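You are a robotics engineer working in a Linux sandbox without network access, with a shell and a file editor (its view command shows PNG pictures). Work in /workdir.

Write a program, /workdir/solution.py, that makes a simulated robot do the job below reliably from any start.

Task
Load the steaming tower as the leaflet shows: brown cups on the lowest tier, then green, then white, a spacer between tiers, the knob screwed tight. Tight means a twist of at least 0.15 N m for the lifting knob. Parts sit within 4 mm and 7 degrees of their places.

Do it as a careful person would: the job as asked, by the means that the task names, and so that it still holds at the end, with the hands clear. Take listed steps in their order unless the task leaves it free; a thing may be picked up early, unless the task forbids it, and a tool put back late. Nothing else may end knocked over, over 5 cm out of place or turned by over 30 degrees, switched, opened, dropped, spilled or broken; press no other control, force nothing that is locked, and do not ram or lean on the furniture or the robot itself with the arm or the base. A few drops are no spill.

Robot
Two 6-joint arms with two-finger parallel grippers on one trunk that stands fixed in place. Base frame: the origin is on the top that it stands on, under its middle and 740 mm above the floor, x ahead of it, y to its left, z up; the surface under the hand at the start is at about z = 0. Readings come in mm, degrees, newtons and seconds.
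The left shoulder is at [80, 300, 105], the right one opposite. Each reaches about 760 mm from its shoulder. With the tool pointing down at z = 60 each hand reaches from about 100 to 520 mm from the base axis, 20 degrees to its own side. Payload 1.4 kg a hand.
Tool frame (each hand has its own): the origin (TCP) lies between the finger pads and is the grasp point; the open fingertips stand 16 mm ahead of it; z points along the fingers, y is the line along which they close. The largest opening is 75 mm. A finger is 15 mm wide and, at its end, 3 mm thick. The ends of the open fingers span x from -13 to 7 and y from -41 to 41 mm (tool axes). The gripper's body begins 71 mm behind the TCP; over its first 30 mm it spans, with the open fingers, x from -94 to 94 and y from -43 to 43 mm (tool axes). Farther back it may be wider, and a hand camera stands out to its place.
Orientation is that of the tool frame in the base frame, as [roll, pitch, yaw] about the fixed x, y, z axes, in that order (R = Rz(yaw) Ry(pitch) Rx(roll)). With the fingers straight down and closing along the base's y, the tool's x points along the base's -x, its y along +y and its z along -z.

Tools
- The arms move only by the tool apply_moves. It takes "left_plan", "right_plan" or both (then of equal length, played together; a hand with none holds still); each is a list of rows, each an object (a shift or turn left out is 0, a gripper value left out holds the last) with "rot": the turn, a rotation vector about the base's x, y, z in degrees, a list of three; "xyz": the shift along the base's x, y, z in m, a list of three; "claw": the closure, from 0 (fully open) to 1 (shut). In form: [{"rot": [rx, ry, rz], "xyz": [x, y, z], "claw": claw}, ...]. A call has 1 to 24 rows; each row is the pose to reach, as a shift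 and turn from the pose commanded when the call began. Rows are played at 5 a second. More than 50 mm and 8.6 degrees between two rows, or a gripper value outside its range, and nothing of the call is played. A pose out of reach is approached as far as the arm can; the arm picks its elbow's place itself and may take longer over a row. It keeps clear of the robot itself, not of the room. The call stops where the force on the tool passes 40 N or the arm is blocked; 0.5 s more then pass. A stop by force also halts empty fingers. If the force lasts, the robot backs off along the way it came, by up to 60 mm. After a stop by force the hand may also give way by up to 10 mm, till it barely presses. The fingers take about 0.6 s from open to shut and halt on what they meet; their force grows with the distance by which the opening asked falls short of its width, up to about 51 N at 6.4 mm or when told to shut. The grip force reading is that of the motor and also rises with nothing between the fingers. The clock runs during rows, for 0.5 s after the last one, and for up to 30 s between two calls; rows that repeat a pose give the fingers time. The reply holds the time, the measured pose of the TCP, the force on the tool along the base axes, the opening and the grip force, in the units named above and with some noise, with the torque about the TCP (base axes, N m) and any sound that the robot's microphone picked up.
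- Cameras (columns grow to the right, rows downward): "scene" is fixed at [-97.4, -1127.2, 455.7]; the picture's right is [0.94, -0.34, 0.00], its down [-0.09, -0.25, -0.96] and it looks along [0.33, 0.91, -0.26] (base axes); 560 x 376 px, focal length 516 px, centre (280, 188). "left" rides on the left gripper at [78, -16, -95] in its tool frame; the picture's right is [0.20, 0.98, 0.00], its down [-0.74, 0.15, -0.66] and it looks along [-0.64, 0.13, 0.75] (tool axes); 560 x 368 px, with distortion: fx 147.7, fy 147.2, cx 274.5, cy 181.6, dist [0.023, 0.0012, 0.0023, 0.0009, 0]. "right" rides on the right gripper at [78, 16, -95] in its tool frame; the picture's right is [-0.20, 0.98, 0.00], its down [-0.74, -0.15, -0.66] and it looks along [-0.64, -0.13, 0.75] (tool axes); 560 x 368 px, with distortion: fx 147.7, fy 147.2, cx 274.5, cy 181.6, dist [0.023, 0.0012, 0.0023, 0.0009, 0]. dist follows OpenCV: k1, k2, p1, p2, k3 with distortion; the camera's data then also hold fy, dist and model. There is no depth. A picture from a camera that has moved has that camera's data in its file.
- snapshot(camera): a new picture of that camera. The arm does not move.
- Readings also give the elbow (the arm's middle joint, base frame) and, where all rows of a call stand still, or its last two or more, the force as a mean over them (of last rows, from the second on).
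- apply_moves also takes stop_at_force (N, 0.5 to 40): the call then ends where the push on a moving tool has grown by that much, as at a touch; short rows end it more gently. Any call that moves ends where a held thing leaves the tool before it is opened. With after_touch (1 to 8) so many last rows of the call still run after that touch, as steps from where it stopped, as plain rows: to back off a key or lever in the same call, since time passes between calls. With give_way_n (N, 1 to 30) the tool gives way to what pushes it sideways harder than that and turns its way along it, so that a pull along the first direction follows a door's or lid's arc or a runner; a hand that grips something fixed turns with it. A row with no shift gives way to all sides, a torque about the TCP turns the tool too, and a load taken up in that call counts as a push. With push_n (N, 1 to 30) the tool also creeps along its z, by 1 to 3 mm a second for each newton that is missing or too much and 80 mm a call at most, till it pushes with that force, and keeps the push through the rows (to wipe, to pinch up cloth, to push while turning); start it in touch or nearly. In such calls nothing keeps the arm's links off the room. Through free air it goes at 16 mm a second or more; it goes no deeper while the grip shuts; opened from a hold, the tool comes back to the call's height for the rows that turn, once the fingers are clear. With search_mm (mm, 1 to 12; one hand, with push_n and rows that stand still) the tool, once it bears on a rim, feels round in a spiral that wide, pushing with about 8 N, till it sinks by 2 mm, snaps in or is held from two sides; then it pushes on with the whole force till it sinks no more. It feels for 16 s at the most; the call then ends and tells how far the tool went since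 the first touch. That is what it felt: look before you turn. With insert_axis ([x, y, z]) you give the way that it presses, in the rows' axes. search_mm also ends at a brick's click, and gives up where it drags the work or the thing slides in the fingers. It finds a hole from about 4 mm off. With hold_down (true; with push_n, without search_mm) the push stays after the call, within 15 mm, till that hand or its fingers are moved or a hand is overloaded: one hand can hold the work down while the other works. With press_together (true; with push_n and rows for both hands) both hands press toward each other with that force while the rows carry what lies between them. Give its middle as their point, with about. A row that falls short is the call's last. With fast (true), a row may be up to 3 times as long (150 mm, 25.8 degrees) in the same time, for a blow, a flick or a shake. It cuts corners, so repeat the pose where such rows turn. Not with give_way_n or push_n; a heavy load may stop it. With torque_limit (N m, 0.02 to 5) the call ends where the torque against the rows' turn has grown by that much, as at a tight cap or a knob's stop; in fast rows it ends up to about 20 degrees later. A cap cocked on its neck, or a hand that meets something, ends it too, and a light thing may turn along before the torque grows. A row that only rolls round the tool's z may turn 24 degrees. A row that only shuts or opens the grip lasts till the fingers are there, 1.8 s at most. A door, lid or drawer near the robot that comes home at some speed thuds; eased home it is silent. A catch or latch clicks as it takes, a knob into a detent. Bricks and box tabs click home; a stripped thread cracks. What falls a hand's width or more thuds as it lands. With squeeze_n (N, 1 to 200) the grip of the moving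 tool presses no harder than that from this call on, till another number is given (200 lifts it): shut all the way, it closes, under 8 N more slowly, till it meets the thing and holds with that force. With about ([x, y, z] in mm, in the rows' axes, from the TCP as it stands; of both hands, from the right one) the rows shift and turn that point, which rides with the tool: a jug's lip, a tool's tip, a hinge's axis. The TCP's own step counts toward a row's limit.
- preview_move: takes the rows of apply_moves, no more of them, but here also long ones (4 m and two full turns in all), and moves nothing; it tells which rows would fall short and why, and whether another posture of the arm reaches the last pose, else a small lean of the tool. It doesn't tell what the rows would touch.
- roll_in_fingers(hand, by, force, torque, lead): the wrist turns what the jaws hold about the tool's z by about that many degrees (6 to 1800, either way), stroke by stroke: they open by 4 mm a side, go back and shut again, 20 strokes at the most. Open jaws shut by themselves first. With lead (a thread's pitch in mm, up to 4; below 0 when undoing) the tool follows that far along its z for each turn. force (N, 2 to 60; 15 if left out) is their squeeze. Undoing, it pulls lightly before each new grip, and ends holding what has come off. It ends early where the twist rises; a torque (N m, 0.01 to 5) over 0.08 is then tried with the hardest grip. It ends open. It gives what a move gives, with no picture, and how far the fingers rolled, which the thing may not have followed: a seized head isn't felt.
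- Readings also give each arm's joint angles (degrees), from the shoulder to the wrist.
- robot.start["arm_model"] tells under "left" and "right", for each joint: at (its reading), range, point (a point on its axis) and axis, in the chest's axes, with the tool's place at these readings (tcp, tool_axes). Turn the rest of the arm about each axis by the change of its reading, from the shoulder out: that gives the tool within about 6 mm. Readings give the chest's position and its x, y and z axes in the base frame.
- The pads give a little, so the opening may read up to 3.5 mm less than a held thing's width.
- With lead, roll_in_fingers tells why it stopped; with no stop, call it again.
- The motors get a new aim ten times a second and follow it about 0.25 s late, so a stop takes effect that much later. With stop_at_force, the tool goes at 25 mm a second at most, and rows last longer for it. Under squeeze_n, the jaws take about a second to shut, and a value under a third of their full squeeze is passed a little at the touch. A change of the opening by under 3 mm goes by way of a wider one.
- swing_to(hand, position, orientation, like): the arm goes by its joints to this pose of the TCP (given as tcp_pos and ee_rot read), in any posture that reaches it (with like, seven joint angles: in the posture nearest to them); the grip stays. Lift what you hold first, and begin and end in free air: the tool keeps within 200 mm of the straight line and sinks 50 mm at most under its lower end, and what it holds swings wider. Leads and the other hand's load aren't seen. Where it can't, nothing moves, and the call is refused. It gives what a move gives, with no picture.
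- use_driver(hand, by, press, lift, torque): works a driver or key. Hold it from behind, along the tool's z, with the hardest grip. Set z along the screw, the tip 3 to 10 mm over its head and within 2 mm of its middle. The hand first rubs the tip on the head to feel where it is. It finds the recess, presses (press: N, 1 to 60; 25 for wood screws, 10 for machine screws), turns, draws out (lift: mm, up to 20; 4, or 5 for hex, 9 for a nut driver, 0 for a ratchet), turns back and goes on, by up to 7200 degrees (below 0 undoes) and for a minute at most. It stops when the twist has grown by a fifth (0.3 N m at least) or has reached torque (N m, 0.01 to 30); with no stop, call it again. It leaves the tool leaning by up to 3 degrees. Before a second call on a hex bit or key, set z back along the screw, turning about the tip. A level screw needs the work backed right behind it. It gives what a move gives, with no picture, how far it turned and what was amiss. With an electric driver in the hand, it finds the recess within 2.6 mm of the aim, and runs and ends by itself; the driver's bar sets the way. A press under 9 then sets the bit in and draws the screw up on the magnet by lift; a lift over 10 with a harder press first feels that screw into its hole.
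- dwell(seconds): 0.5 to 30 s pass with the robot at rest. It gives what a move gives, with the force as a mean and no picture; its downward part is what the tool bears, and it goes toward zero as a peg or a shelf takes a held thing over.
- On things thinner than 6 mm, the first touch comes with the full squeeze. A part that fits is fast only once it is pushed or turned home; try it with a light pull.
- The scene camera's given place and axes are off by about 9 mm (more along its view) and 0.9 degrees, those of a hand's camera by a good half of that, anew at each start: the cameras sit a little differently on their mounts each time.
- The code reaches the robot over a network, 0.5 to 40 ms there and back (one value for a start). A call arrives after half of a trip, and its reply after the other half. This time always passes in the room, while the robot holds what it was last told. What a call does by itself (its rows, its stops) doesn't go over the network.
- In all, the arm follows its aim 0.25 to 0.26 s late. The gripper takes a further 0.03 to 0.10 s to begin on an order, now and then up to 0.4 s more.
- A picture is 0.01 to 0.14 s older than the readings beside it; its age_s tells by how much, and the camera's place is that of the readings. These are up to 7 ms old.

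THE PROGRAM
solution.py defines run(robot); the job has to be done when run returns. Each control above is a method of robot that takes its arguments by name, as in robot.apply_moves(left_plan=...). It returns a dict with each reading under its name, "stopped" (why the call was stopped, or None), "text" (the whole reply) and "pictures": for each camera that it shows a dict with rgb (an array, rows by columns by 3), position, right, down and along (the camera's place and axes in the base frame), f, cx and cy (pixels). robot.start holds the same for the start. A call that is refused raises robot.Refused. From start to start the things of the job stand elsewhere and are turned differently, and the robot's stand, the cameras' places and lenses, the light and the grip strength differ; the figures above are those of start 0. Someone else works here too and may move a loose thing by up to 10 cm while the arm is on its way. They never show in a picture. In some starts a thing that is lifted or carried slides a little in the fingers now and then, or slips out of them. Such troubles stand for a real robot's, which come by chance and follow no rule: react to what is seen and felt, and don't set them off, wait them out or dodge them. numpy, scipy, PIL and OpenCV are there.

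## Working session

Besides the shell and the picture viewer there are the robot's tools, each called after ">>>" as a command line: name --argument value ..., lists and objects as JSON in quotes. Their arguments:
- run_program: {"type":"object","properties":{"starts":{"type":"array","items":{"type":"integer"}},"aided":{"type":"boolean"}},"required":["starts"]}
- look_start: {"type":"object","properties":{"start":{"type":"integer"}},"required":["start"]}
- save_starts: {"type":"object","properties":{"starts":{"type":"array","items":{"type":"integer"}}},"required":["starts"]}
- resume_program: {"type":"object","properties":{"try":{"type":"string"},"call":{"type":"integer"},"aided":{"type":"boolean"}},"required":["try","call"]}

Start 0 reads:
time_s: 0.0
left_tcp_pos: [399.1, 292.8, 111.0]
left_ee_rot: [-179.1, -0.4, -179.6]
left_wrist_force: [-0.3, 0.1, 0.4]
left_torque: [0.01, -0.03, 0.01]
left_width: 75.2
left_grasp_force: 0.1
left_joint angles: [0.6, 25.2, 0.0, 77.0, 78.2, 89.1, 1.0]
left_elbow: [192.9, 297.0, 343.8]
right_tcp_pos: [397.9, -293.4, 120.7]
right_ee_rot: [179.2, -1.3, 179.6]
right_wrist_force: [-0.9, 0.2, -0.9]
right_torque: [0.01, 0.0, 0.02]
right_width: 75.0
right_grasp_force: 0.1
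right_joint angles: [0.6, 26.0, 0.0, 73.7, 81.6, 89.2, 1.0]
right_elbow: [198.3, -299.9, 343.2]
chest position: [0.0, 0.1, 104.9]
chest axes: [[1.0, 0.0, 0.0], [0.0, 1.0, 0.0], [0.0, 0.0, 1.0]]
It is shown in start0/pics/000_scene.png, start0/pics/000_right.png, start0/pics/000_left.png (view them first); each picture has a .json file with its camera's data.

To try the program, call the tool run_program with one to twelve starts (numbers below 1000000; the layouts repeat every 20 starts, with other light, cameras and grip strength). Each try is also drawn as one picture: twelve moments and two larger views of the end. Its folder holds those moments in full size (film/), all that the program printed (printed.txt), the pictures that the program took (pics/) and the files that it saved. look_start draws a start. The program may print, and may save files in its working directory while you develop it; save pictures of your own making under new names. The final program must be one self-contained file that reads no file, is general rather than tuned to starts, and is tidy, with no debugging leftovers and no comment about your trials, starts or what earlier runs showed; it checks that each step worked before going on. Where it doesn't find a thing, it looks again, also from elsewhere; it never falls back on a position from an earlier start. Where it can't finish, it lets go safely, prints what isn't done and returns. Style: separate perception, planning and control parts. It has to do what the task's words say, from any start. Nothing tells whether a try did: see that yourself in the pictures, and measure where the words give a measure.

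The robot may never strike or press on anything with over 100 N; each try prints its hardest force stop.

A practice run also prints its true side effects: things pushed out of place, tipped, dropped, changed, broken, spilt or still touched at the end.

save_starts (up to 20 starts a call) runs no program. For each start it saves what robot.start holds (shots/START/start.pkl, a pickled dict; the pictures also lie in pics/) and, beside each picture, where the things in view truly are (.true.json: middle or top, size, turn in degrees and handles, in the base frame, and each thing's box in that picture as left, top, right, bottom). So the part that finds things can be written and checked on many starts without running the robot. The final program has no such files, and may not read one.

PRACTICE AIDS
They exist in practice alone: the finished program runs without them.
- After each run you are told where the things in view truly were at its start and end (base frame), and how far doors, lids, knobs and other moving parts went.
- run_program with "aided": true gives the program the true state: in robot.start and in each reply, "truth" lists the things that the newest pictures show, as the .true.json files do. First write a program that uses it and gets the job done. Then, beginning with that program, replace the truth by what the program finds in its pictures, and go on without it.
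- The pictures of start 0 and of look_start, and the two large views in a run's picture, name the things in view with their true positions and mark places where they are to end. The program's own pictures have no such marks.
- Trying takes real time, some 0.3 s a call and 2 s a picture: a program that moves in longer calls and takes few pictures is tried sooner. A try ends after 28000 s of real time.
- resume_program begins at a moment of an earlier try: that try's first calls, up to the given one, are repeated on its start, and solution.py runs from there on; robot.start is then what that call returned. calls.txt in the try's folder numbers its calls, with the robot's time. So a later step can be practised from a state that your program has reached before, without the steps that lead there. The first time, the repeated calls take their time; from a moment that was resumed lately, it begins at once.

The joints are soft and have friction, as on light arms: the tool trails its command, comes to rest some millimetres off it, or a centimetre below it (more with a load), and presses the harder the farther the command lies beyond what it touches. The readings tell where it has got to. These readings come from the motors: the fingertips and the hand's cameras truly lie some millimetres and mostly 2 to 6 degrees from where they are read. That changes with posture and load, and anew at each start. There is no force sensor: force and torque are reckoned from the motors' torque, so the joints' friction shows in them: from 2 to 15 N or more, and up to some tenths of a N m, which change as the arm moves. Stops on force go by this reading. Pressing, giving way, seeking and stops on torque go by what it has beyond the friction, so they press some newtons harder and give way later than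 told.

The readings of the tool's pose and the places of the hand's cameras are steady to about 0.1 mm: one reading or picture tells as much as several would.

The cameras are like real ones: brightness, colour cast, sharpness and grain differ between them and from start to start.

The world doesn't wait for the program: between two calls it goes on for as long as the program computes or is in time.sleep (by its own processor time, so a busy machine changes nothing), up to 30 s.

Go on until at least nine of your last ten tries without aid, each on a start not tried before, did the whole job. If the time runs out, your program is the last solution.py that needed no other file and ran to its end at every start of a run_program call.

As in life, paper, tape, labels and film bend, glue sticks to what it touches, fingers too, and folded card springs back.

```bash
cd /workdir; ls -laR . | head -50; cat start0/pics/*.json; nproc; free -g; python3 -V
```

```text
.:
total 16
drwxr-xr-x  4 agent agent 4096 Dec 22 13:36 .
drwxr-xr-x 22 root  root  4096 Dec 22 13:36 ..
drwxr-xr-x  2 agent agent 4096 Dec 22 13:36 pics
drwxr-xr-x  3 agent agent 4096 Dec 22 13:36 start0

./pics:
total 8
drwxr-xr-x 2 agent agent 4096 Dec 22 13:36 .
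drwxr-xr-x 4 agent agent 4096 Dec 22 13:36 ..

./start0:
total 12
drwxr-xr-x 3 agent agent 4096 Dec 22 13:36 .
drwxr-xr-x 4 agent agent 4096 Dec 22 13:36 ..
drwxr-xr-x 2 agent agent 4096 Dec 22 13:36 pics

./start0/pics:
total 840
drwxr-xr-x 2 agent agent   4096 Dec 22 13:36 .
drwxr-xr-x 3 agent agent   4096 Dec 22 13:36 ..
-rw-r--r-- 1 agent agent    267 Jan  1  1970 000_left.json
-rw-r--r-- 1 agent agent 253743 Jan  1  1970 000_left.png
-rw-r--r-- 1 agent agent    271 Jan  1  1970 000_right.json
-rw-r--r-- 1 agent agent 276289 Jan  1  1970 000_right.png
-rw-r--r-- 1 agent agent    197 Jan  1  1970 000_scene.json
-rw-r--r-- 1 agent agent 306023 Jan  1  1970 000_scene.png
{"position": [322.7, 278.0, 205.3], "right": [-0.2085, 0.9779, -0.014], "down": [0.7413, 0.1673, 0.65], "along": [0.638, 0.1252, -0.7598], "f": 147.7, "cx": 274.5, "cy": 181.6, "fy": 147.2, "dist": [0.023, 0.0012, 0.0023, 0.0009, 0], "model": "radial", "age_s": 0.03}{"position": [322.0, -278.1, 218.2], "right": [0.2116, 0.9773, 0.0098], "down": [0.7512, -0.169, 0.6381], "along": [0.6253, -0.1277, -0.7699], "f": 147.7, "cx": 274.5, "cy": 181.6, "fy": 147.2, "dist": [0.023, 0.0012, 0.0023, 0.0009, 0], "model": "radial", "age_s": 0.03}{"position": [-97.4, -1127.2, 455.7], "right": [0.9394, -0.3427, 0.0], "down": [-0.0903, -0.2474, -0.9647], "along": [0.3306, 0.9063, -0.2634], "f": 516.5, "cx": 280.0, "cy": 188.0, "age_s": 0.068}2
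               total        used        free      shared  buff/cache   available
Mem:               3           0           3           0           0           3
Swap:              0           0           0
Python 3.13.15
```

View /workdir/start0/pics/000_scene.png

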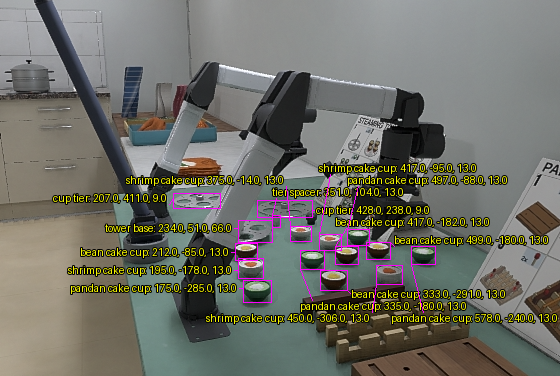

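View /workdir/start0/pics/000_right.png

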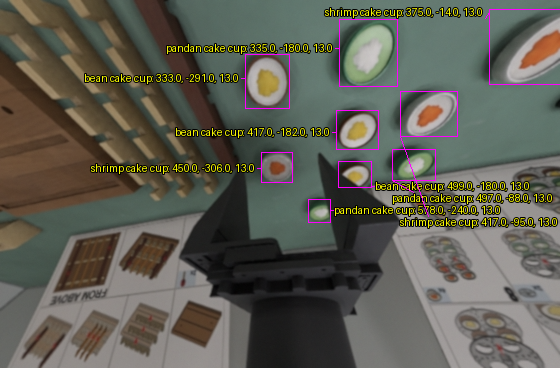

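View /workdir/start0/pics/000_left.png

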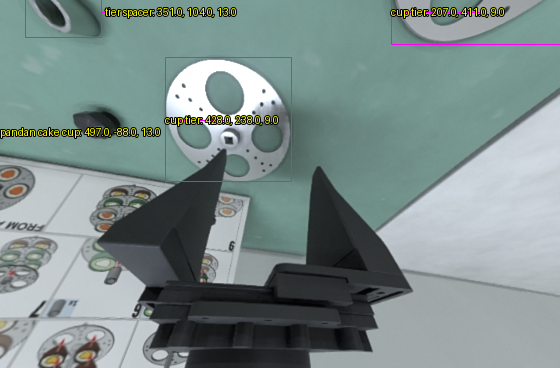

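>>> save_starts --starts '[0,1,2,3,4,5,6,7,8,9,10,11,12,13,14,15,16,17,18,19]'

```text
shots/0: start.pkl, pics/000_scene.true.json, pics/000_right.true.json, pics/000_left.true.json
shots/1: start.pkl, pics/000_scene.true.json, pics/000_right.true.json, pics/000_left.true.json
shots/2: start.pkl, pics/000_scene.true.json, pics/000_right.true.json, pics/000_left.true.json
shots/3: start.pkl, pics/000_scene.true.json, pics/000_right.true.json, pics/000_left.true.json
shots/4: start.pkl, pics/000_scene.true.json, pics/000_right.true.json, pics/000_left.true.json
shots/5: start.pkl, pics/000_scene.true.json, pics/000_right.true.json, pics/000_left.true.json
shots/6: start.pkl, pics/000_scene.true.json, pics/000_right.true.json, pics/000_left.true.json
shots/7: start.pkl, pics/000_scene.true.json, pics/000_right.true.json, pics/000_left.true.json
shots/8: start.pkl, pics/000_scene.true.json, pics/000_right.true.json, pics/000_left.true.json
shots/9: start.pkl, pics/000_scene.true.json, pics/000_right.true.json, pics/000_left.true.json
shots/10: start.pkl, pics/000_scene.true.json, pics/000_right.true.json, pics/000_left.true.json
shots/11: start.pkl, pics/000_scene.true.json, pics/000_right.true.json, pics/000_left.true.json
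shots/12: start.pkl, pics/000_scene.true.json, pics/000_right.true.json, pics/000_left.true.json
shots/13: start.pkl, pics/000_scene.true.json, pics/000_right.true.json, pics/000_left.true.json
shots/14: start.pkl, pics/000_scene.true.json, pics/000_right.true.json, pics/000_left.true.json
shots/15: start.pkl, pics/000_scene.true.json, pics/000_right.true.json, pics/000_left.true.json
shots/16: start.pkl, pics/000_scene.true.json, pics/000_right.true.json, pics/000_left.true.json
shots/17: start.pkl, pics/000_scene.true.json, pics/000_right.true.json, pics/000_left.true.json
shots/18: start.pkl, pics/000_scene.true.json, pics/000_right.true.json, pics/000_left.true.json
shots/19: start.pkl, pics/000_scene.true.json, pics/000_right.true.json, pics/000_left.true.json
```

```bash
cd /workdir; ls shots/0 shots/0/pics; cat shots/0/pics/000_scene.true.json; echo; cat shots/0/pics/000_left.true.json; python3 -c "
import pickle
d=pickle.load(open('shots/0/start.pkl','rb'))
for k,v in d.items():
    if k=='pictures':
        for c,p in v.items(): print(c,{a:(b if a!='rgb' else b.shape) for a,b in p.items()})
    else: print(k,repr(v))
"; pip list 2>/dev/null; which gcc g++ cc clang
```

```text
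shots/0:
pics
start.pkl

shots/0/pics:
000_left.json
000_left.png
000_left.true.json
000_right.json
000_right.png
000_right.true.json
000_scene.json
000_scene.png
000_scene.true.json
{"time_s": 0.0, "things": [{"name": "tower base", "centre": [234.0, 51.0, 66.0], "size": [164.0, 164.0, 132.0], "yaw": 90.0, "tilt": 0, "foot_top_z": [0.0, 132.0], "box": [238, 220, 272, 242]}, {"name": "bean cake cup", "centre": [333.0, -291.0, 13.0], "size": [52.0, 52.0, 26.0], "yaw": 136.0, "tilt": 0, "foot_top_z": [0.0, 26.0], "box": [320, 270, 347, 290]}, {"name": "bean cake cup", "centre": [212.0, -85.0, 13.0], "size": [52.0, 52.0, 26.0], "yaw": -82.0, "tilt": 0, "foot_top_z": [0.0, 26.0], "box": [235, 243, 257, 260]}, {"name": "bean cake cup", "centre": [499.0, -180.0, 13.0], "size": [52.0, 52.0, 26.0], "yaw": 20.0, "tilt": 0, "foot_top_z": [0.0, 26.0], "box": [366, 242, 390, 259]}, {"name": "bean cake cup", "centre": [417.0, -182.0, 13.0], "size": [52.0, 52.0, 26.0], "yaw": -121.0, "tilt": 0, "foot_top_z": [0.0, 26.0], "box": [335, 246, 358, 264]}, {"name": "tier spacer", "centre": [351.0, 104.0, 13.0], "size": [20.0, 20.0, 26.0], "yaw": -79.0, "tilt": 0, "foot_top_z": [0.0, 26.0], "box": [272, 215, 280, 227]}, {"name": "cup tier", "centre": [428.0, 238.0, 9.0], "size": [164.0, 164.0, 17.0], "yaw": -79.0, "tilt": 0, "foot_top_z": [0.0, 17.0], "box": [257, 200, 312, 217]}, {"name": "pandan cake cup", "centre": [175.0, -285.0, 13.0], "size": [52.0, 52.0, 26.0], "yaw": 3.0, "tilt": 0, "foot_top_z": [0.0, 26.0], "box": [243, 280, 271, 302]}, {"name": "pandan cake cup", "centre": [497.0, -88.0, 13.0], "size": [52.0, 52.0, 26.0], "yaw": 9.0, "tilt": 0, "foot_top_z": [0.0, 26.0], "box": [347, 229, 369, 245]}, {"name": "pandan cake cup", "centre": [335.0, -180.0, 13.0], "size": [52.0, 52.0,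 26.0], "yaw": 98.0, "tilt": 0, "foot_top_z": [0.0, 26.0], "box": [300, 250, 324, 269]}, {"name": "pandan cake cup", "centre": [578.0, -240.0, 13.0], "size": [52.0, 52.0, 26.0], "yaw": 85.0, "tilt": 0, "foot_top_z": [0.0, 26.0], "box": [411, 246, 435, 264]}, {"name": "cup tier", "centre": [207.0, 411.0, 9.0], "size": [164.0, 164.0, 17.0], "yaw": 1.0, "tilt": 0, "foot_top_z": [0.0, 17.0], "box": [173, 193, 220, 208]}, {"name": "shrimp cake cup", "centre": [450.0, -306.0, 13.0], "size": [52.0, 52.0, 26.0], "yaw": -63.0, "tilt": 0, "foot_top_z": [0.0, 26.0], "box": [376, 265, 402, 284]}, {"name": "shrimp cake cup", "centre": [375.0, -14.0, 13.0], "size": [52.0, 52.0, 26.0], "yaw": 58.0, "tilt": 0, "foot_top_z": [0.0, 26.0], "box": [290, 226, 311, 241]}, {"name": "shrimp cake cup", "centre": [195.0, -178.0, 13.0], "size": [52.0, 52.0, 26.0], "yaw": -4.0, "tilt": 0, "foot_top_z": [0.0, 26.0], "box": [238, 258, 263, 278]}, {"name": "shrimp cake cup", "centre": [417.0, -95.0, 13.0], "size": [52.0, 52.0, 26.0], "yaw": -168.0, "tilt": 0, "foot_top_z": [0.0, 26.0], "box": [319, 234, 341, 250]}]}
{"time_s": 0.0, "things": [{"name": "tower base", "centre": [234.0, 51.0, 66.0], "size": [164.0, 164.0, 132.0], "yaw": 90.0, "tilt": 0, "foot_top_z": [0.0, 132.0]}, {"name": "bean cake cup", "centre": [333.0, -291.0, 13.0], "size": [52.0, 52.0, 26.0], "yaw": 136.0, "tilt": 0, "foot_top_z": [0.0, 26.0]}, {"name": "bean cake cup", "centre": [212.0, -85.0, 13.0], "size": [52.0, 52.0, 26.0], "yaw": -82.0, "tilt": 0, "foot_top_z": [0.0, 26.0]}, {"name": "bean cake cup", "centre": [499.0, -180.0, 13.0], "size": [52.0, 52.0, 26.0], "yaw": 20.0, "tilt": 0, "foot_top_z": [0.0, 26.0]}, {"name": "bean cake cup", "centre": [417.0, -182.0, 13.0], "size": [52.0, 52.0, 26.0], "yaw": -121.0, "tilt": 0, "foot_top_z":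 [0.0, 26.0]}, {"name": "tier spacer", "centre": [351.0, 104.0, 13.0], "size": [20.0, 20.0, 26.0], "yaw": -79.0, "tilt": 0, "foot_top_z": [0.0, 26.0], "box": [25, -13, 101, 37]}, {"name": "cup tier", "centre": [428.0, 238.0, 9.0], "size": [164.0, 164.0, 17.0], "yaw": -79.0, "tilt": 0, "foot_top_z": [0.0, 17.0], "box": [165, 57, 291, 181]}, {"name": "pandan cake cup", "centre": [175.0, -285.0, 13.0], "size": [52.0, 52.0, 26.0], "yaw": 3.0, "tilt": 0, "foot_top_z": [0.0, 26.0]}, {"name": "pandan cake cup", "centre": [497.0, -88.0, 13.0], "size": [52.0, 52.0, 26.0], "yaw": 9.0, "tilt": 0, "foot_top_z": [0.0, 26.0], "box": [-22, 124, -15, 146]}, {"name": "pandan cake cup", "centre": [335.0, -180.0, 13.0], "size": [52.0, 52.0, 26.0], "yaw": 98.0, "tilt": 0, "foot_top_z": [0.0, 26.0]}, {"name": "pandan cake cup", "centre": [578.0, -240.0, 13.0], "size": [52.0, 52.0, 26.0], "yaw": 85.0, "tilt": 0, "foot_top_z": [0.0, 26.0]}, {"name": "cup tier", "centre": [207.0, 411.0, 9.0], "size": [164.0, 164.0, 17.0], "yaw": 1.0, "tilt": 0, "foot_top_z": [0.0, 17.0], "box": [391, -18, 568, 44]}, {"name": "shrimp cake cup", "centre": [450.0, -306.0, 13.0], "size": [52.0, 52.0, 26.0], "yaw": -63.0, "tilt": 0, "foot_top_z": [0.0, 26.0]}, {"name": "shrimp cake cup", "centre": [375.0, -14.0, 13.0], "size": [52.0, 52.0, 26.0], "yaw": 58.0, "tilt": 0, "foot_top_z": [0.0, 26.0]}, {"name": "shrimp cake cup", "centre": [195.0, -178.0, 13.0], "size": [52.0, 52.0, 26.0], "yaw": -4.0, "tilt": 0, "foot_top_z": [0.0, 26.0]}, {"name": "shrimp cake cup", "centre": [417.0, -95.0, 13.0], "size": [52.0, 52.0, 26.0], "yaw": -168.0, "tilt": 0, "foot_top_z": [0.0, 26.0]}]}stopped None
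text 'time_s: 0.0\nleft_tcp_pos: [399.1, 292.8, 111.0]\nleft_ee_rot: [-179.1, -0.4, -179.6]\nleft_wrist_force: [-0.3, 0.1, 0.4]\nleft_torque: [0.01, -0.03, 0.01]\nleft_width: 75.2\nleft_grasp_force: 0.1\nleft_joint angles: [0.6, 25.2, 0.0, 77.0, 78.2, 89.1, 1.0]\nleft_elbow: [192.9, 297.0, 343.8]\nright_tcp_pos: [397.9, -293.4, 120.7]\nright_ee_rot: [179.2, -1.3, 179.6]\nright_wrist_force: [-0.9, 0.2, -0.9]\nright_torque: [0.01, 0.0, 0.02]\nright_width: 75.0\nright_grasp_force: 0.1\nright_joint angles: [0.6, 26.0, 0.0, 73.7, 81.6, 89.2, 1.0]\nright_elbow: [198.3, -299.9, 343.2]\nchest position: [0.0, 0.1, 104.9]\nchest axes: [[1.0, 0.0, 0.0], [0.0, 1.0, 0.0], [0.0, 0.0, 1.0]]'
time_s 0.0
left_tcp_pos [399.1, 292.8, 111.0]
left_ee_rot [-179.1, -0.4, -179.6]
left_wrist_force [-0.3, 0.1, 0.4]
left_torque [0.01, -0.03, 0.01]
left_width 75.2
left_grasp_force 0.1
left_joint angles [0.6, 25.2, 0.0, 77.0, 78.2, 89.1, 1.0]
left_elbow [192.9, 297.0, 343.8]
right_tcp_pos [397.9, -293.4, 120.7]
right_ee_rot [179.2, -1.3, 179.6]
right_wrist_force [-0.9, 0.2, -0.9]
right_torque [0.01, 0.0, 0.02]
right_width 75.0
right_grasp_force 0.1
right_joint angles [0.6, 26.0, 0.0, 73.7, 81.6, 89.2, 1.0]
right_elbow [198.3, -299.9, 343.2]
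chest position [0.0, 0.1, 104.9]
chest axes [[1.0, 0.0, 0.0], [0.0, 1.0, 0.0], [0.0, 0.0, 1.0]]
scene {'position': array([  -97.4, -1127.2,   455.7]), 'right': array([ 0.9394, -0.3427,  0.    ]), 'down': array([-0.0903, -0.2474, -0.9647]), 'along': array([ 0.3306,  0.9063, -0.2634]), 'f': 516.5, 'cx': 280.0, 'cy': 188.0, 'age_s': 0.068, 'rgb': (376, 560, 3)}
right {'position': array([ 322. , -278.1,  218.2]), 'right': array([0.2116, 0.9773, 0.0098]), 'down': array([ 0.7512, -0.169 ,  0.6381]), 'along': array([ 0.6253, -0.1277, -0.7699]), 'f': 147.7, 'cx': 274.5, 'cy': 181.6, 'fy': 147.2, 'dist': array([0.023 , 0.0012, 0.0023, 0.0009, 0.    ]), 'model': 'radial', 'age_s': 0.03, 'rgb': (368, 560, 3)}
left {'position': array([322.7, 278. , 205.3]), 'right': array([-0.2085,  0.9779, -0.014 ]), 'down': array([0.7413, 0.1673, 0.65  ]), 'along': array([ 0.638 ,  0.1252, -0.7598]), 'f': 147.7, 'cx': 274.5, 'cy': 181.6, 'fy': 147.2, 'dist': array([0.023 , 0.0012, 0.0023, 0.0009, 0.    ]), 'model': 'radial', 'age_s': 0.03, 'rgb': (368, 560, 3)}
arm_model {'left': {'at': [0.61, 25.16, 0.0, 77.03, 78.16, 89.08, 0.97], 'range': [[-148.0, 173.0], [-88.0, 118.0], [0.0, 0.0], [2.0, 175.0], [-88.0, 88.0], [2.0, 178.0], [-118.0, 118.0]], 'point': [[60.0, 300.0, -40.9], [80.0, 299.8, 0.0], [80.0, 299.8, 0.0], [192.2, 298.6, 239.0], [444.3, 295.9, 245.9], [483.4, 295.5, 171.7], [443.7, 295.3, 136.6]], 'axis': [[0.0, 0.0, -1.0], [0.0106, 0.9999, 0.0], [0.0, 0.0, 0.0], [0.0106, 0.9999, 0.0], [0.0106, 0.9999, 0.0], [0.9999, -0.0106, -0.006], [0.0062, 0.016, 0.9999]], 'slides': [False, False, False, False, False, False, False], 'tcp': [398.9, 293.0, 5.9], 'tool_axes': [[-1.0, -0.0062, 0.0063], [-0.0063, 0.9999, -0.016], [-0.0062, -0.016, -0.9999]]}, 'right': {'at': [0.56, 26.0, 0.0, 73.7, 81.57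, 89.17, 1.0], 'range': [[-148.0, 173.0], [-88.0, 118.0], [0.0, 0.0], [2.0, 175.0], [-88.0, 88.0], [2.0, 178.0], [-118.0, 118.0]], 'point': [[60.0, -300.0, -40.9], [80.0, -299.8, 0.0], [80.0, -299.8, 0.0], [195.7, -298.6, 237.3], [447.3, -296.2, 255.2], [485.2, -295.8, 180.3], [444.9, -295.7, 145.9]], 'axis': [[0.0, 0.0, 1.0], [-0.0098, 1.0, 0.0], [0.0, 0.0, 0.0], [-0.0098, 1.0, 0.0], [-0.0098, 1.0, 0.0], [-0.9997, -0.0098, 0.0223], [-0.0224, 0.0143, -0.9996]], 'slides': [False, False, False, False, False, False, False], 'tcp': [398.0, -293.5, 15.9], 'tool_axes': [[-0.9997, 0.0077, 0.0225], [0.008, 0.9999, 0.0142], [-0.0224, 0.0143, -0.9996]]}}which: no gcc in (/usr/local/sbin:/usr/local/bin:/usr/sbin:/usr/bin:/sbin:/bin)
which: no g++ in (/usr/local/sbin:/usr/local/bin:/usr/sbin:/usr/bin:/sbin:/bin)
which: no cc in (/usr/local/sbin:/usr/local/bin:/usr/sbin:/usr/bin:/sbin:/bin)
which: no clang in (/usr/local/sbin:/usr/local/bin:/usr/sbin:/usr/bin:/sbin:/bin)
```

```bash
cd /workdir; python3 -c "
import sys,importlib
for m in ['numpy','scipy','PIL','cv2','matplotlib','torch','sklearn','mujoco','numba','skimage']:
    try: print(m, importlib.import_module(m).__version__)
    except Exception as e: print(m,'no')
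"
mkdir -p dev v; cat > dev/ov.py <<'E'
import json,glob,pickle,numpy as np,cv2
tiles=[]
for s in range(20):
    th={}
    for c in ['scene','left','right']:
        for t in json.load(open(f'shots/{s}/pics/000_{c}.true.json'))['things']:
            th[(t['name'],tuple(t['centre']))]=t
    from collections import Counter
    print(s,dict(Counter(k[0] for k in th)))
    im=np.full((330,480,3),255,np.uint8)
    P=lambda x,y:(int(240-y*0.4),int(310-x*0.4))
    for y in (300,-300): cv2.circle(im,P(60,y),16,(0,0,0),1)
    for t in th.values():
        x,y,z=t['centre']
        col={'bean':(20,60,120),'pand':(0,160,0),'shri':(200,160,160),'towe':(0,0,255),'cup ':(255,0,0),'tier':(255,0,255),'lift':(0,0,0)}.get(t['name'][:4],(0,200,200))
        cv2.circle(im,P(x,y),int(t['size'][0]*0.2),col,2)
        if 'cake' not in t['name']: print('   ',t['name'],t['centre'],t['size'],t['yaw'],{k:v for k,v in t.items() if k not in ('name','centre','size','yaw','box')})
    cv2.putText(im,str(s),(5,20),0,0.7,(0,0,0),2); cv2.rectangle(im,(0,0),(479,329),(0,0,0))
    tiles.append(im)
cv2.imwrite('v/layouts.png',np.vstack([np.hstack(tiles[i*4:i*4+4]) for i in range(5)]))
E
python3 dev/ov.py
```

```text
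numpy 2.3.5
scipy 1.16.1
PIL 12.3.0
cv2 4.12.0
matplotlib no
torch no
sklearn no
mujoco 3.10.0
numba no
skimage no
0 {'tower base': 1, 'bean cake cup': 4, 'tier spacer': 1, 'cup tier': 2, 'pandan cake cup': 4, 'shrimp cake cup': 4}
    tower base [234.0, 51.0, 66.0] [164.0, 164.0, 132.0] 90.0 {'tilt': 0, 'foot_top_z': [0.0, 132.0]}
    tier spacer [351.0, 104.0, 13.0] [20.0, 20.0, 26.0] -79.0 {'tilt': 0, 'foot_top_z': [0.0, 26.0]}
    cup tier [428.0, 238.0, 9.0] [164.0, 164.0, 17.0] -79.0 {'tilt': 0, 'foot_top_z': [0.0, 17.0]}
    cup tier [207.0, 411.0, 9.0] [164.0, 164.0, 17.0] 1.0 {'tilt': 0, 'foot_top_z': [0.0, 17.0]}
1 {'tower base': 1, 'bean cake cup': 4, 'tier spacer': 2, 'cup tier': 2, 'pandan cake cup': 4, 'shrimp cake cup': 3}
    tower base [303.0, -155.0, 66.0] [164.0, 164.0, 132.0] -91.0 {'tilt': 0, 'foot_top_z': [0.0, 132.0]}
    tier spacer [308.0, -8.0, 13.0] [20.0, 20.0, 26.0] -63.0 {'tilt': 0, 'foot_top_z': [0.0, 26.0]}
    cup tier [437.0, 49.0, 9.0] [164.0, 164.0, 17.0] -80.0 {'tilt': 0, 'foot_top_z': [0.0, 17.0]}
    tier spacer [220.0, -37.0, 13.0] [20.0, 20.0, 26.0] -100.0 {'tilt': 0, 'foot_top_z': [0.0, 26.0]}
    cup tier [198.0, 160.0, 9.0] [164.0, 164.0, 17.0] -97.0 {'tilt': 0, 'foot_top_z': [0.0, 17.0]}
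2 {'tower base': 1, 'bean cake cup': 4, 'tier spacer': 2, 'cup tier': 2, 'pandan cake cup': 4, 'shrimp cake cup': 3}
    tower base [212.0, -154.0, 66.0] [164.0, 164.0, 132.0] 93.0 {'tilt': 0, 'foot_top_z': [0.0, 132.0]}
    tier spacer [254.0, -41.0, 13.0] [20.0, 20.0, 26.0] -91.0 {'tilt': 0, 'foot_top_z': [0.0, 26.0]}
    cup tier [401.0, -35.0, 9.0] [164.0, 164.0, 17.0] -92.0 {'tilt': 0, 'foot_top_z': [0.0, 17.0]}
    tier spacer [180.0, 33.0, 13.0] [20.0, 20.0, 26.0] -82.0 {'tilt': 0, 'foot_top_z': [0.0, 26.0]}
    cup tier [423.0, 208.0, 9.0] [164.0, 164.0, 17.0] 31.0 {'tilt': 0, 'foot_top_z': [0.0, 17.0]}
3 {'tower base': 1, 'bean cake cup': 4, 'tier spacer': 1, 'cup tier': 2, 'pandan cake cup': 4, 'shrimp cake cup': 4}
    tower base [322.0, -53.0, 66.0] [164.0, 164.0, 132.0] -89.0 {'tilt': 0, 'foot_top_z': [0.0, 132.0]}
    tier spacer [216.0, 72.0, 13.0] [20.0, 20.0, 26.0] -56.0 {'tilt': 0, 'foot_top_z': [0.0, 26.0]}
    cup tier [408.0, 151.0, 9.0] [164.0, 164.0, 17.0] -73.0 {'tilt': 0, 'foot_top_z': [0.0, 17.0]}
    cup tier [293.0, 367.0, 9.0] [164.0, 164.0, 17.0] 2.0 {'tilt': 0, 'foot_top_z': [0.0, 17.0]}
4 {'tower base': 1, 'bean cake cup': 4, 'tier spacer': 2, 'cup tier': 2, 'pandan cake cup': 4, 'shrimp cake cup': 3}
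    tower base [331.0, -53.0, 66.0] [164.0, 164.0, 132.0] -93.0 {'tilt': 0, 'foot_top_z': [0.0, 132.0]}
    tier spacer [206.0, 73.0, 13.0] [20.0, 20.0, 26.0] -64.0 {'tilt': 0, 'foot_top_z': [0.0, 26.0]}
    cup tier [380.0, 152.0, 9.0] [164.0, 164.0, 17.0] -101.0 {'tilt': 0, 'foot_top_z': [0.0, 17.0]}
    tier spacer [138.0, 98.0, 13.0] [20.0, 20.0, 26.0] -103.0 {'tilt': 0, 'foot_top_z': [0.0, 26.0]}
    cup tier [299.0, 384.0, 9.0] [164.0, 164.0, 17.0] -139.0 {'tilt': 0, 'foot_top_z': [0.0, 17.0]}
5 {'tower base': 1, 'bean cake cup': 4, 'tier spacer': 2, 'cup tier': 2, 'pandan cake cup': 4, 'shrimp cake cup': 3}
    tower base [329.0, 152.0, 66.0] [164.0, 164.0, 132.0] -87.0 {'tilt': 0, 'foot_top_z': [0.0, 132.0]}
    tier spacer [185.0, 269.0, 13.0] [20.0, 20.0, 26.0] -127.0 {'tilt': 0, 'foot_top_z': [0.0, 26.0]}
    cup tier [438.0, 350.0, 9.0] [164.0, 164.0, 17.0] -78.0 {'tilt': 0, 'foot_top_z': [0.0, 17.0]}
    tier spacer [297.0, 292.0, 13.0] [20.0, 20.0, 26.0] -99.0 {'tilt': 0, 'foot_top_z': [0.0, 26.0]}
    cup tier [206.0, 516.0, 9.0] [164.0, 164.0, 17.0] -107.0 {'tilt': 0, 'foot_top_z': [0.0, 17.0]}
6 {'tower base': 1, 'bean cake cup': 4, 'tier spacer': 2, 'cup tier': 2, 'pandan cake cup': 4, 'shrimp cake cup': 3}
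    tower base [183.0, 142.0, 66.0] [164.0, 164.0, 132.0] 88.0 {'tilt': 0, 'foot_top_z': [0.0, 132.0]}
    tier spacer [248.0, 270.0, 13.0] [20.0, 20.0, 26.0] 74.0 {'tilt': 0, 'foot_top_z': [0.0, 26.0]}
    cup tier [394.0, 301.0, 9.0] [164.0, 164.0, 17.0] -70.0 {'tilt': 0, 'foot_top_z': [0.0, 17.0]}
    tier spacer [203.0, 256.0, 13.0] [20.0, 20.0, 26.0] -115.0 {'tilt': 0, 'foot_top_z': [0.0, 26.0]}
    cup tier [211.0, 519.0, 9.0] [164.0, 164.0, 17.0] -123.0 {'tilt': 0, 'foot_top_z': [0.0, 17.0]}
7 {'tower base': 1, 'bean cake cup': 4, 'tier spacer': 2, 'cup tier': 2, 'pandan cake cup': 4, 'shrimp cake cup': 3}
    tower base [351.0, -160.0, 66.0] [164.0, 164.0, 132.0] -89.0 {'tilt': 0, 'foot_top_z': [0.0, 132.0]}
    tier spacer [186.0, -71.0, 13.0] [20.0, 20.0, 26.0] -68.0 {'tilt': 0, 'foot_top_z': [0.0, 26.0]}
    cup tier [433.0, 49.0, 9.0] [164.0, 164.0, 17.0] -82.0 {'tilt': 0, 'foot_top_z': [0.0, 17.0]}
    tier spacer [225.0, -17.0, 13.0] [20.0, 20.0, 26.0] -99.0 {'tilt': 0, 'foot_top_z': [0.0, 26.0]}
    cup tier [267.0, 172.0, 9.0] [164.0, 164.0, 17.0] -141.0 {'tilt': 0, 'foot_top_z': [0.0, 17.0]}
8 {'tower base': 1, 'bean cake cup': 4, 'tier spacer': 2, 'cup tier': 2, 'pandan cake cup': 3, 'shrimp cake cup': 4}
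    tower base [284.0, 146.0, 66.0] [164.0, 164.0, 132.0] -90.0 {'tilt': 0, 'foot_top_z': [0.0, 132.0]}
    tier spacer [288.0, 316.0, 13.0] [20.0, 20.0, 26.0] -100.0 {'tilt': 0, 'foot_top_z': [0.0, 26.0]}
    cup tier [443.0, 342.0, 9.0] [164.0, 164.0, 17.0] -85.0 {'tilt': 0, 'foot_top_z': [0.0, 17.0]}
    tier spacer [154.0, 206.0, 13.0] [20.0, 20.0, 26.0] 165.0 {'tilt': 0, 'foot_top_z': [0.0, 26.0]}
    cup tier [193.0, 510.0, 9.0] [164.0, 164.0, 17.0] -79.0 {'tilt': 0, 'foot_top_z': [0.0, 17.0]}
9 {'tower base': 1, 'bean cake cup': 4, 'cup tier': 2, 'pandan cake cup': 4, 'tier spacer': 1, 'shrimp cake cup': 4}
    tower base [300.0, 138.0, 66.0] [164.0, 164.0, 132.0] -89.0 {'tilt': 0, 'foot_top_z': [0.0, 132.0]}
    cup tier [430.0, 341.0, 9.0] [164.0, 164.0, 17.0] -80.0 {'tilt': 0, 'foot_top_z': [0.0, 17.0]}
    tier spacer [215.0, 293.0, 13.0] [20.0, 20.0, 26.0] -62.0 {'tilt': 0, 'foot_top_z': [0.0, 26.0]}
    cup tier [200.0, 475.0, 9.0] [164.0, 164.0, 17.0] -139.0 {'tilt': 0, 'foot_top_z': [0.0, 17.0]}
10 {'tower base': 1, 'bean cake cup': 4, 'tier spacer': 1, 'cup tier': 2, 'pandan cake cup': 4, 'shrimp cake cup': 4}
    tower base [247.0, -51.0, 66.0] [164.0, 164.0, 132.0] -1.0 {'tilt': 0, 'foot_top_z': [0.0, 132.0]}
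    tier spacer [378.0, -57.0, 13.0] [20.0, 20.0, 26.0] -107.0 {'tilt': 0, 'foot_top_z': [0.0, 26.0]}
    cup tier [438.0, 150.0, 9.0] [164.0, 164.0, 17.0] -78.0 {'tilt': 0, 'foot_top_z': [0.0, 17.0]}
    cup tier [234.0, 308.0, 9.0] [164.0, 164.0, 17.0] -112.0 {'tilt': 0, 'foot_top_z': [0.0, 17.0]}
11 {'tower base': 1, 'bean cake cup': 4, 'tier spacer': 2, 'cup tier': 2, 'pandan cake cup': 4, 'shrimp cake cup': 3}
    tower base [300.0, 5.0, 66.0] [164.0, 164.0, 132.0] -91.0 {'tilt': 0, 'foot_top_z': [0.0, 132.0]}
    tier spacer [135.0, 13.0, 13.0] [20.0, 20.0, 26.0] -59.0 {'tilt': 0, 'foot_top_z': [0.0, 26.0]}
    cup tier [438.0, 200.0, 9.0] [164.0, 164.0, 17.0] -78.0 {'tilt': 0, 'foot_top_z': [0.0, 17.0]}
    tier spacer [247.0, 173.0, 13.0] [20.0, 20.0, 26.0] 6.0 {'tilt': 0, 'foot_top_z': [0.0, 26.0]}
    cup tier [234.0, 338.0, 9.0] [164.0, 164.0, 17.0] -98.0 {'tilt': 0, 'foot_top_z': [0.0, 17.0]}
12 {'tower base': 1, 'bean cake cup': 4, 'tier spacer': 2, 'cup tier': 2, 'pandan cake cup': 4, 'shrimp cake cup': 3}
    tower base [313.0, 150.0, 66.0] [164.0, 164.0, 132.0] -90.0 {'tilt': 0, 'foot_top_z': [0.0, 132.0]}
    tier spacer [218.0, 260.0, 13.0] [20.0, 20.0, 26.0] -109.0 {'tilt': 0, 'foot_top_z': [0.0, 26.0]}
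    cup tier [437.0, 352.0, 9.0] [164.0, 164.0, 17.0] -80.0 {'tilt': 0, 'foot_top_z': [0.0, 17.0]}
    tier spacer [304.0, 311.0, 13.0] [20.0, 20.0, 26.0] -65.0 {'tilt': 0, 'foot_top_z': [0.0, 26.0]}
    cup tier [287.0, 513.0, 9.0] [164.0, 164.0, 17.0] -98.0 {'tilt': 0, 'foot_top_z': [0.0, 17.0]}
13 {'tower base': 1, 'bean cake cup': 4, 'tier spacer': 2, 'cup tier': 2, 'pandan cake cup': 4, 'shrimp cake cup': 3}
    tower base [238.0, 43.0, 66.0] [164.0, 164.0, 132.0] 3.0 {'tilt': 0, 'foot_top_z': [0.0, 132.0]}
    tier spacer [314.0, 172.0, 13.0] [20.0, 20.0, 26.0] -111.0 {'tilt': 0, 'foot_top_z': [0.0, 26.0]}
    cup tier [439.0, 235.0, 9.0] [164.0, 164.0, 17.0] -81.0 {'tilt': 0, 'foot_top_z': [0.0, 17.0]}
    tier spacer [261.0, 180.0, 13.0] [20.0, 20.0, 26.0] -34.0 {'tilt': 0, 'foot_top_z': [0.0, 26.0]}
    cup tier [410.0, 453.0, 9.0] [164.0, 164.0, 17.0] -74.0 {'tilt': 0, 'foot_top_z': [0.0, 17.0]}
14 {'tower base': 1, 'bean cake cup': 4, 'tier spacer': 2, 'cup tier': 2, 'pandan cake cup': 4, 'shrimp cake cup': 3}
    tower base [321.0, 43.0, 66.0] [164.0, 164.0, 132.0] -89.0 {'tilt': 0, 'foot_top_z': [0.0, 132.0]}
    tier spacer [235.0, 182.0, 13.0] [20.0, 20.0, 26.0] -94.0 {'tilt': 0, 'foot_top_z': [0.0, 26.0]}
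    cup tier [438.0, 250.0, 9.0] [164.0, 164.0, 17.0] -78.0 {'tilt': 0, 'foot_top_z': [0.0, 17.0]}
    tier spacer [148.0, 112.0, 13.0] [20.0, 20.0, 26.0] -60.0 {'tilt': 0, 'foot_top_z': [0.0, 26.0]}
    cup tier [221.0, 391.0, 9.0] [164.0, 164.0, 17.0] -78.0 {'tilt': 0, 'foot_top_z': [0.0, 17.0]}
15 {'tower base': 1, 'bean cake cup': 4, 'tier spacer': 2, 'cup tier': 2, 'pandan cake cup': 4, 'shrimp cake cup': 3}
    tower base [313.0, -150.0, 66.0] [164.0, 164.0, 132.0] -90.0 {'tilt': 0, 'foot_top_z': [0.0, 132.0]}
    tier spacer [307.0, -38.0, 13.0] [20.0, 20.0, 26.0] 3.0 {'tilt': 0, 'foot_top_z': [0.0, 26.0]}
    cup tier [438.0, 50.0, 9.0] [164.0, 164.0, 17.0] -78.0 {'tilt': 0, 'foot_top_z': [0.0, 17.0]}
    tier spacer [252.0, -30.0, 13.0] [20.0, 20.0, 26.0] -123.0 {'tilt': 0, 'foot_top_z': [0.0, 26.0]}
    cup tier [341.0, 219.0, 9.0] [164.0, 164.0, 17.0] -127.0 {'tilt': 0, 'foot_top_z': [0.0, 17.0]}
16 {'tower base': 1, 'bean cake cup': 4, 'tier spacer': 2, 'cup tier': 2, 'pandan cake cup': 4, 'shrimp cake cup': 3}
    tower base [308.0, -47.0, 66.0] [164.0, 164.0, 132.0] -89.0 {'tilt': 0, 'foot_top_z': [0.0, 132.0]}
    tier spacer [135.0, -67.0, 13.0] [20.0, 20.0, 26.0] -122.0 {'tilt': 0, 'foot_top_z': [0.0, 26.0]}
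    cup tier [438.0, 150.0, 9.0] [164.0, 164.0, 17.0] -78.0 {'tilt': 0, 'foot_top_z': [0.0, 17.0]}
    tier spacer [249.0, 65.0, 13.0] [20.0, 20.0, 26.0] -121.0 {'tilt': 0, 'foot_top_z': [0.0, 26.0]}
    cup tier [262.0, 314.0, 9.0] [164.0, 164.0, 17.0] -105.0 {'tilt': 0, 'foot_top_z': [0.0, 17.0]}
17 {'tower base': 1, 'bean cake cup': 4, 'tier spacer': 2, 'cup tier': 2, 'pandan cake cup': 4, 'shrimp cake cup': 3}
    tower base [313.0, -50.0, 66.0] [164.0, 164.0, 132.0] -90.0 {'tilt': 0, 'foot_top_z': [0.0, 132.0]}
    tier spacer [266.0, 73.0, 13.0] [20.0, 20.0, 26.0] -125.0 {'tilt': 0, 'foot_top_z': [0.0, 26.0]}
    cup tier [438.0, 150.0, 9.0] [164.0, 164.0, 17.0] -78.0 {'tilt': 0, 'foot_top_z': [0.0, 17.0]}
    tier spacer [198.0, 117.0, 13.0] [20.0, 20.0, 26.0] -100.0 {'tilt': 0, 'foot_top_z': [0.0, 26.0]}
    cup tier [252.0, 263.0, 9.0] [164.0, 164.0, 17.0] -73.0 {'tilt': 0, 'foot_top_z': [0.0, 17.0]}
18 {'tower base': 1, 'bean cake cup': 4, 'tier spacer': 1, 'cup tier': 2, 'pandan cake cup': 3, 'shrimp cake cup': 4, 'lifting knob': 1}
    tower base [337.0, -54.0, 66.0] [164.0, 164.0, 132.0] -93.0 {'tilt': 0, 'foot_top_z': [0.0, 132.0]}
    tier spacer [142.0, -18.0, 13.0] [20.0, 20.0, 26.0] -99.0 {'tilt': 0, 'foot_top_z': [0.0, 26.0]}
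    cup tier [402.0, 149.0, 9.0] [164.0, 164.0, 17.0] -83.0 {'tilt': 0, 'foot_top_z': [0.0, 17.0]}
    cup tier [219.0, 350.0, 9.0] [164.0, 164.0, 17.0] 179.0 {'tilt': 0, 'foot_top_z': [0.0, 17.0]}
    lifting knob [479.0, 9.0, 14.0] [30.0, 30.0, 28.0] -98.0 {'tilt': 0, 'foot_top_z': [0.0, 28.0]}
19 {'tower base': 1, 'bean cake cup': 4, 'tier spacer': 2, 'cup tier': 2, 'pandan cake cup': 4, 'shrimp cake cup': 3}
    tower base [228.0, -56.0, 66.0] [164.0, 164.0, 132.0] 89.0 {'tilt': 0, 'foot_top_z': [0.0, 132.0]}
    tier spacer [274.0, 67.0, 13.0] [20.0, 20.0, 26.0] -52.0 {'tilt': 0, 'foot_top_z': [0.0, 26.0]}
    cup tier [432.0, 141.0, 9.0] [164.0, 164.0, 17.0] -84.0 {'tilt': 0, 'foot_top_z': [0.0, 17.0]}
    tier spacer [178.0, 86.0, 13.0] [20.0, 20.0, 26.0] -56.0 {'tilt': 0, 'foot_top_z': [0.0, 26.0]}
    cup tier [274.0, 311.0, 9.0] [164.0, 164.0, 17.0] -105.0 {'tilt': 0, 'foot_top_z': [0.0, 17.0]}
```

View /workdir/v/layouts.png

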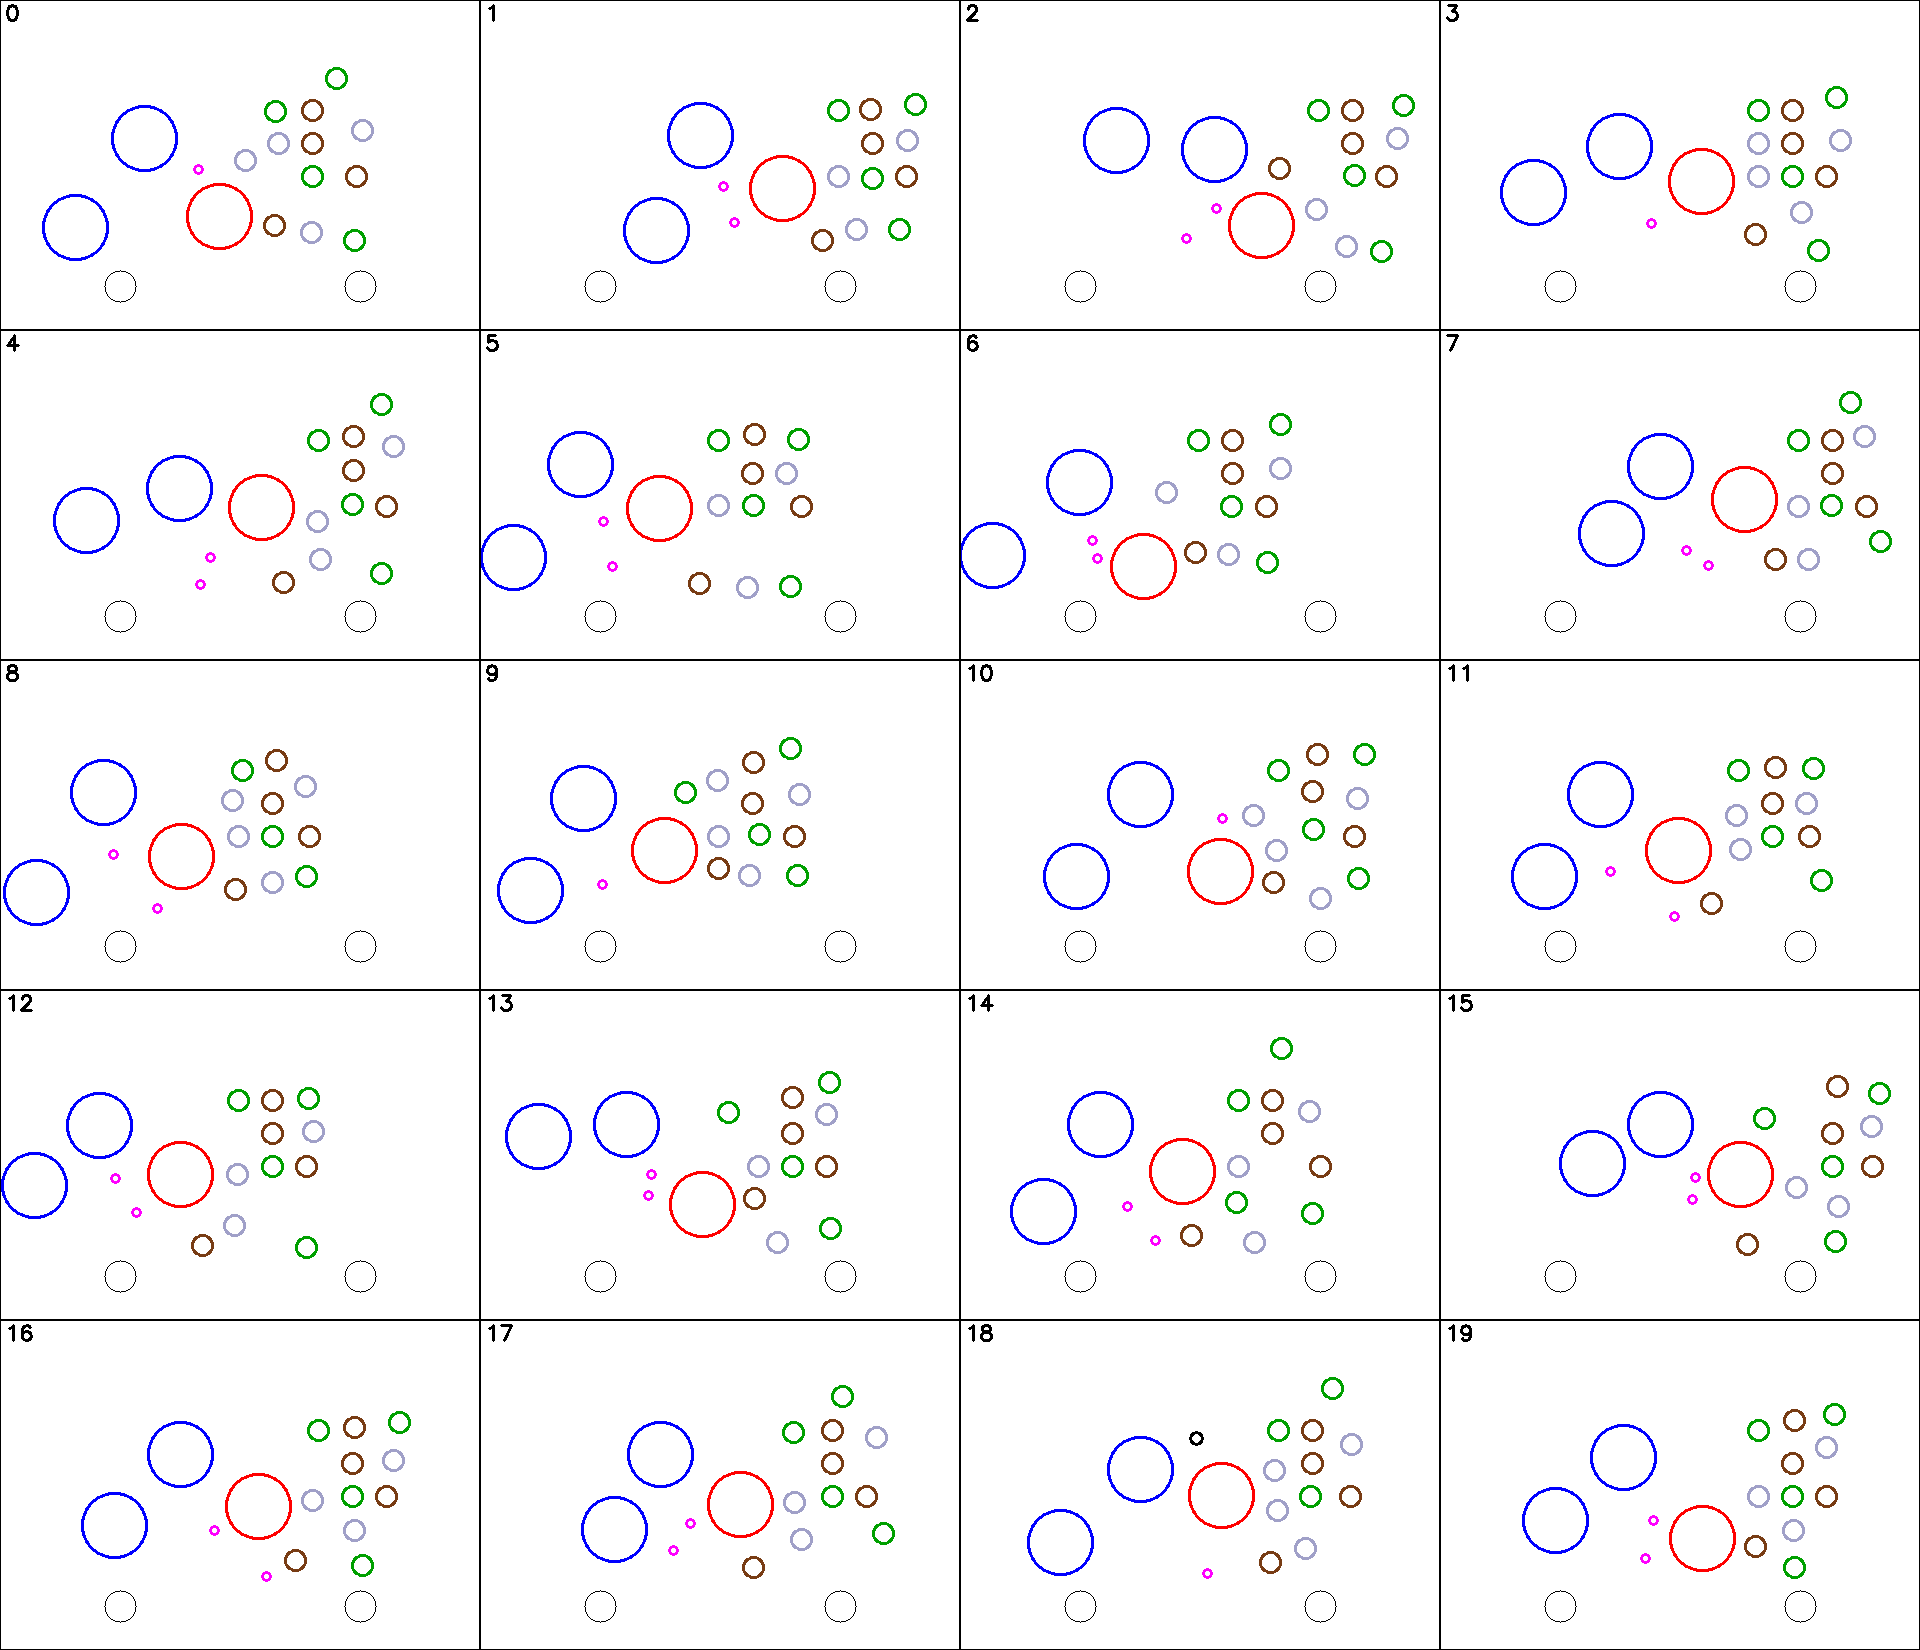

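```bash
cd /workdir; cat > dev/mont.py <<'E'
import sys,cv2,numpy as np
# usage: mont.py out cols scale files...
out,cols,sc=sys.argv[1],int(sys.argv[2]),float(sys.argv[3])
ims=[]
for f in sys.argv[4:]:
    crop=None
    if ':' in f: f,c=f.split(':'); crop=[int(a) for a in c.split(',')]
    im=cv2.imread(f)
    if crop: im=im[crop[1]:crop[3],crop[0]:crop[2]]
    im=cv2.resize(im,None,fx=sc,fy=sc,interpolation=cv2.INTER_CUBIC if sc>1 else cv2.INTER_AREA)
    cv2.putText(im,'/'.join(f.split('/')[-3:]).replace('pics/','').replace('.png','')[-34:],(3,14),0,0.45,(0,255,255),1)
    ims.append(im)
h=max(i.shape[0] for i in ims);w=max(i.shape[1] for i in ims)
rows=(len(ims)+cols-1)//cols
M=np.zeros((rows*h,cols*w,3),np.uint8)
for k,i in enumerate(ims): M[k//cols*h:k//cols*h+i.shape[0],k%cols*w:k%cols*w+i.shape[1]]=i
cv2.imwrite(out,M)
E
python3 dev/mont.py v/a.png 3 1.1 $(for s in 1 5 6 13; do echo shots/$s/pics/000_{scene,left,right}.png; done)
```

```text
(no output)
```

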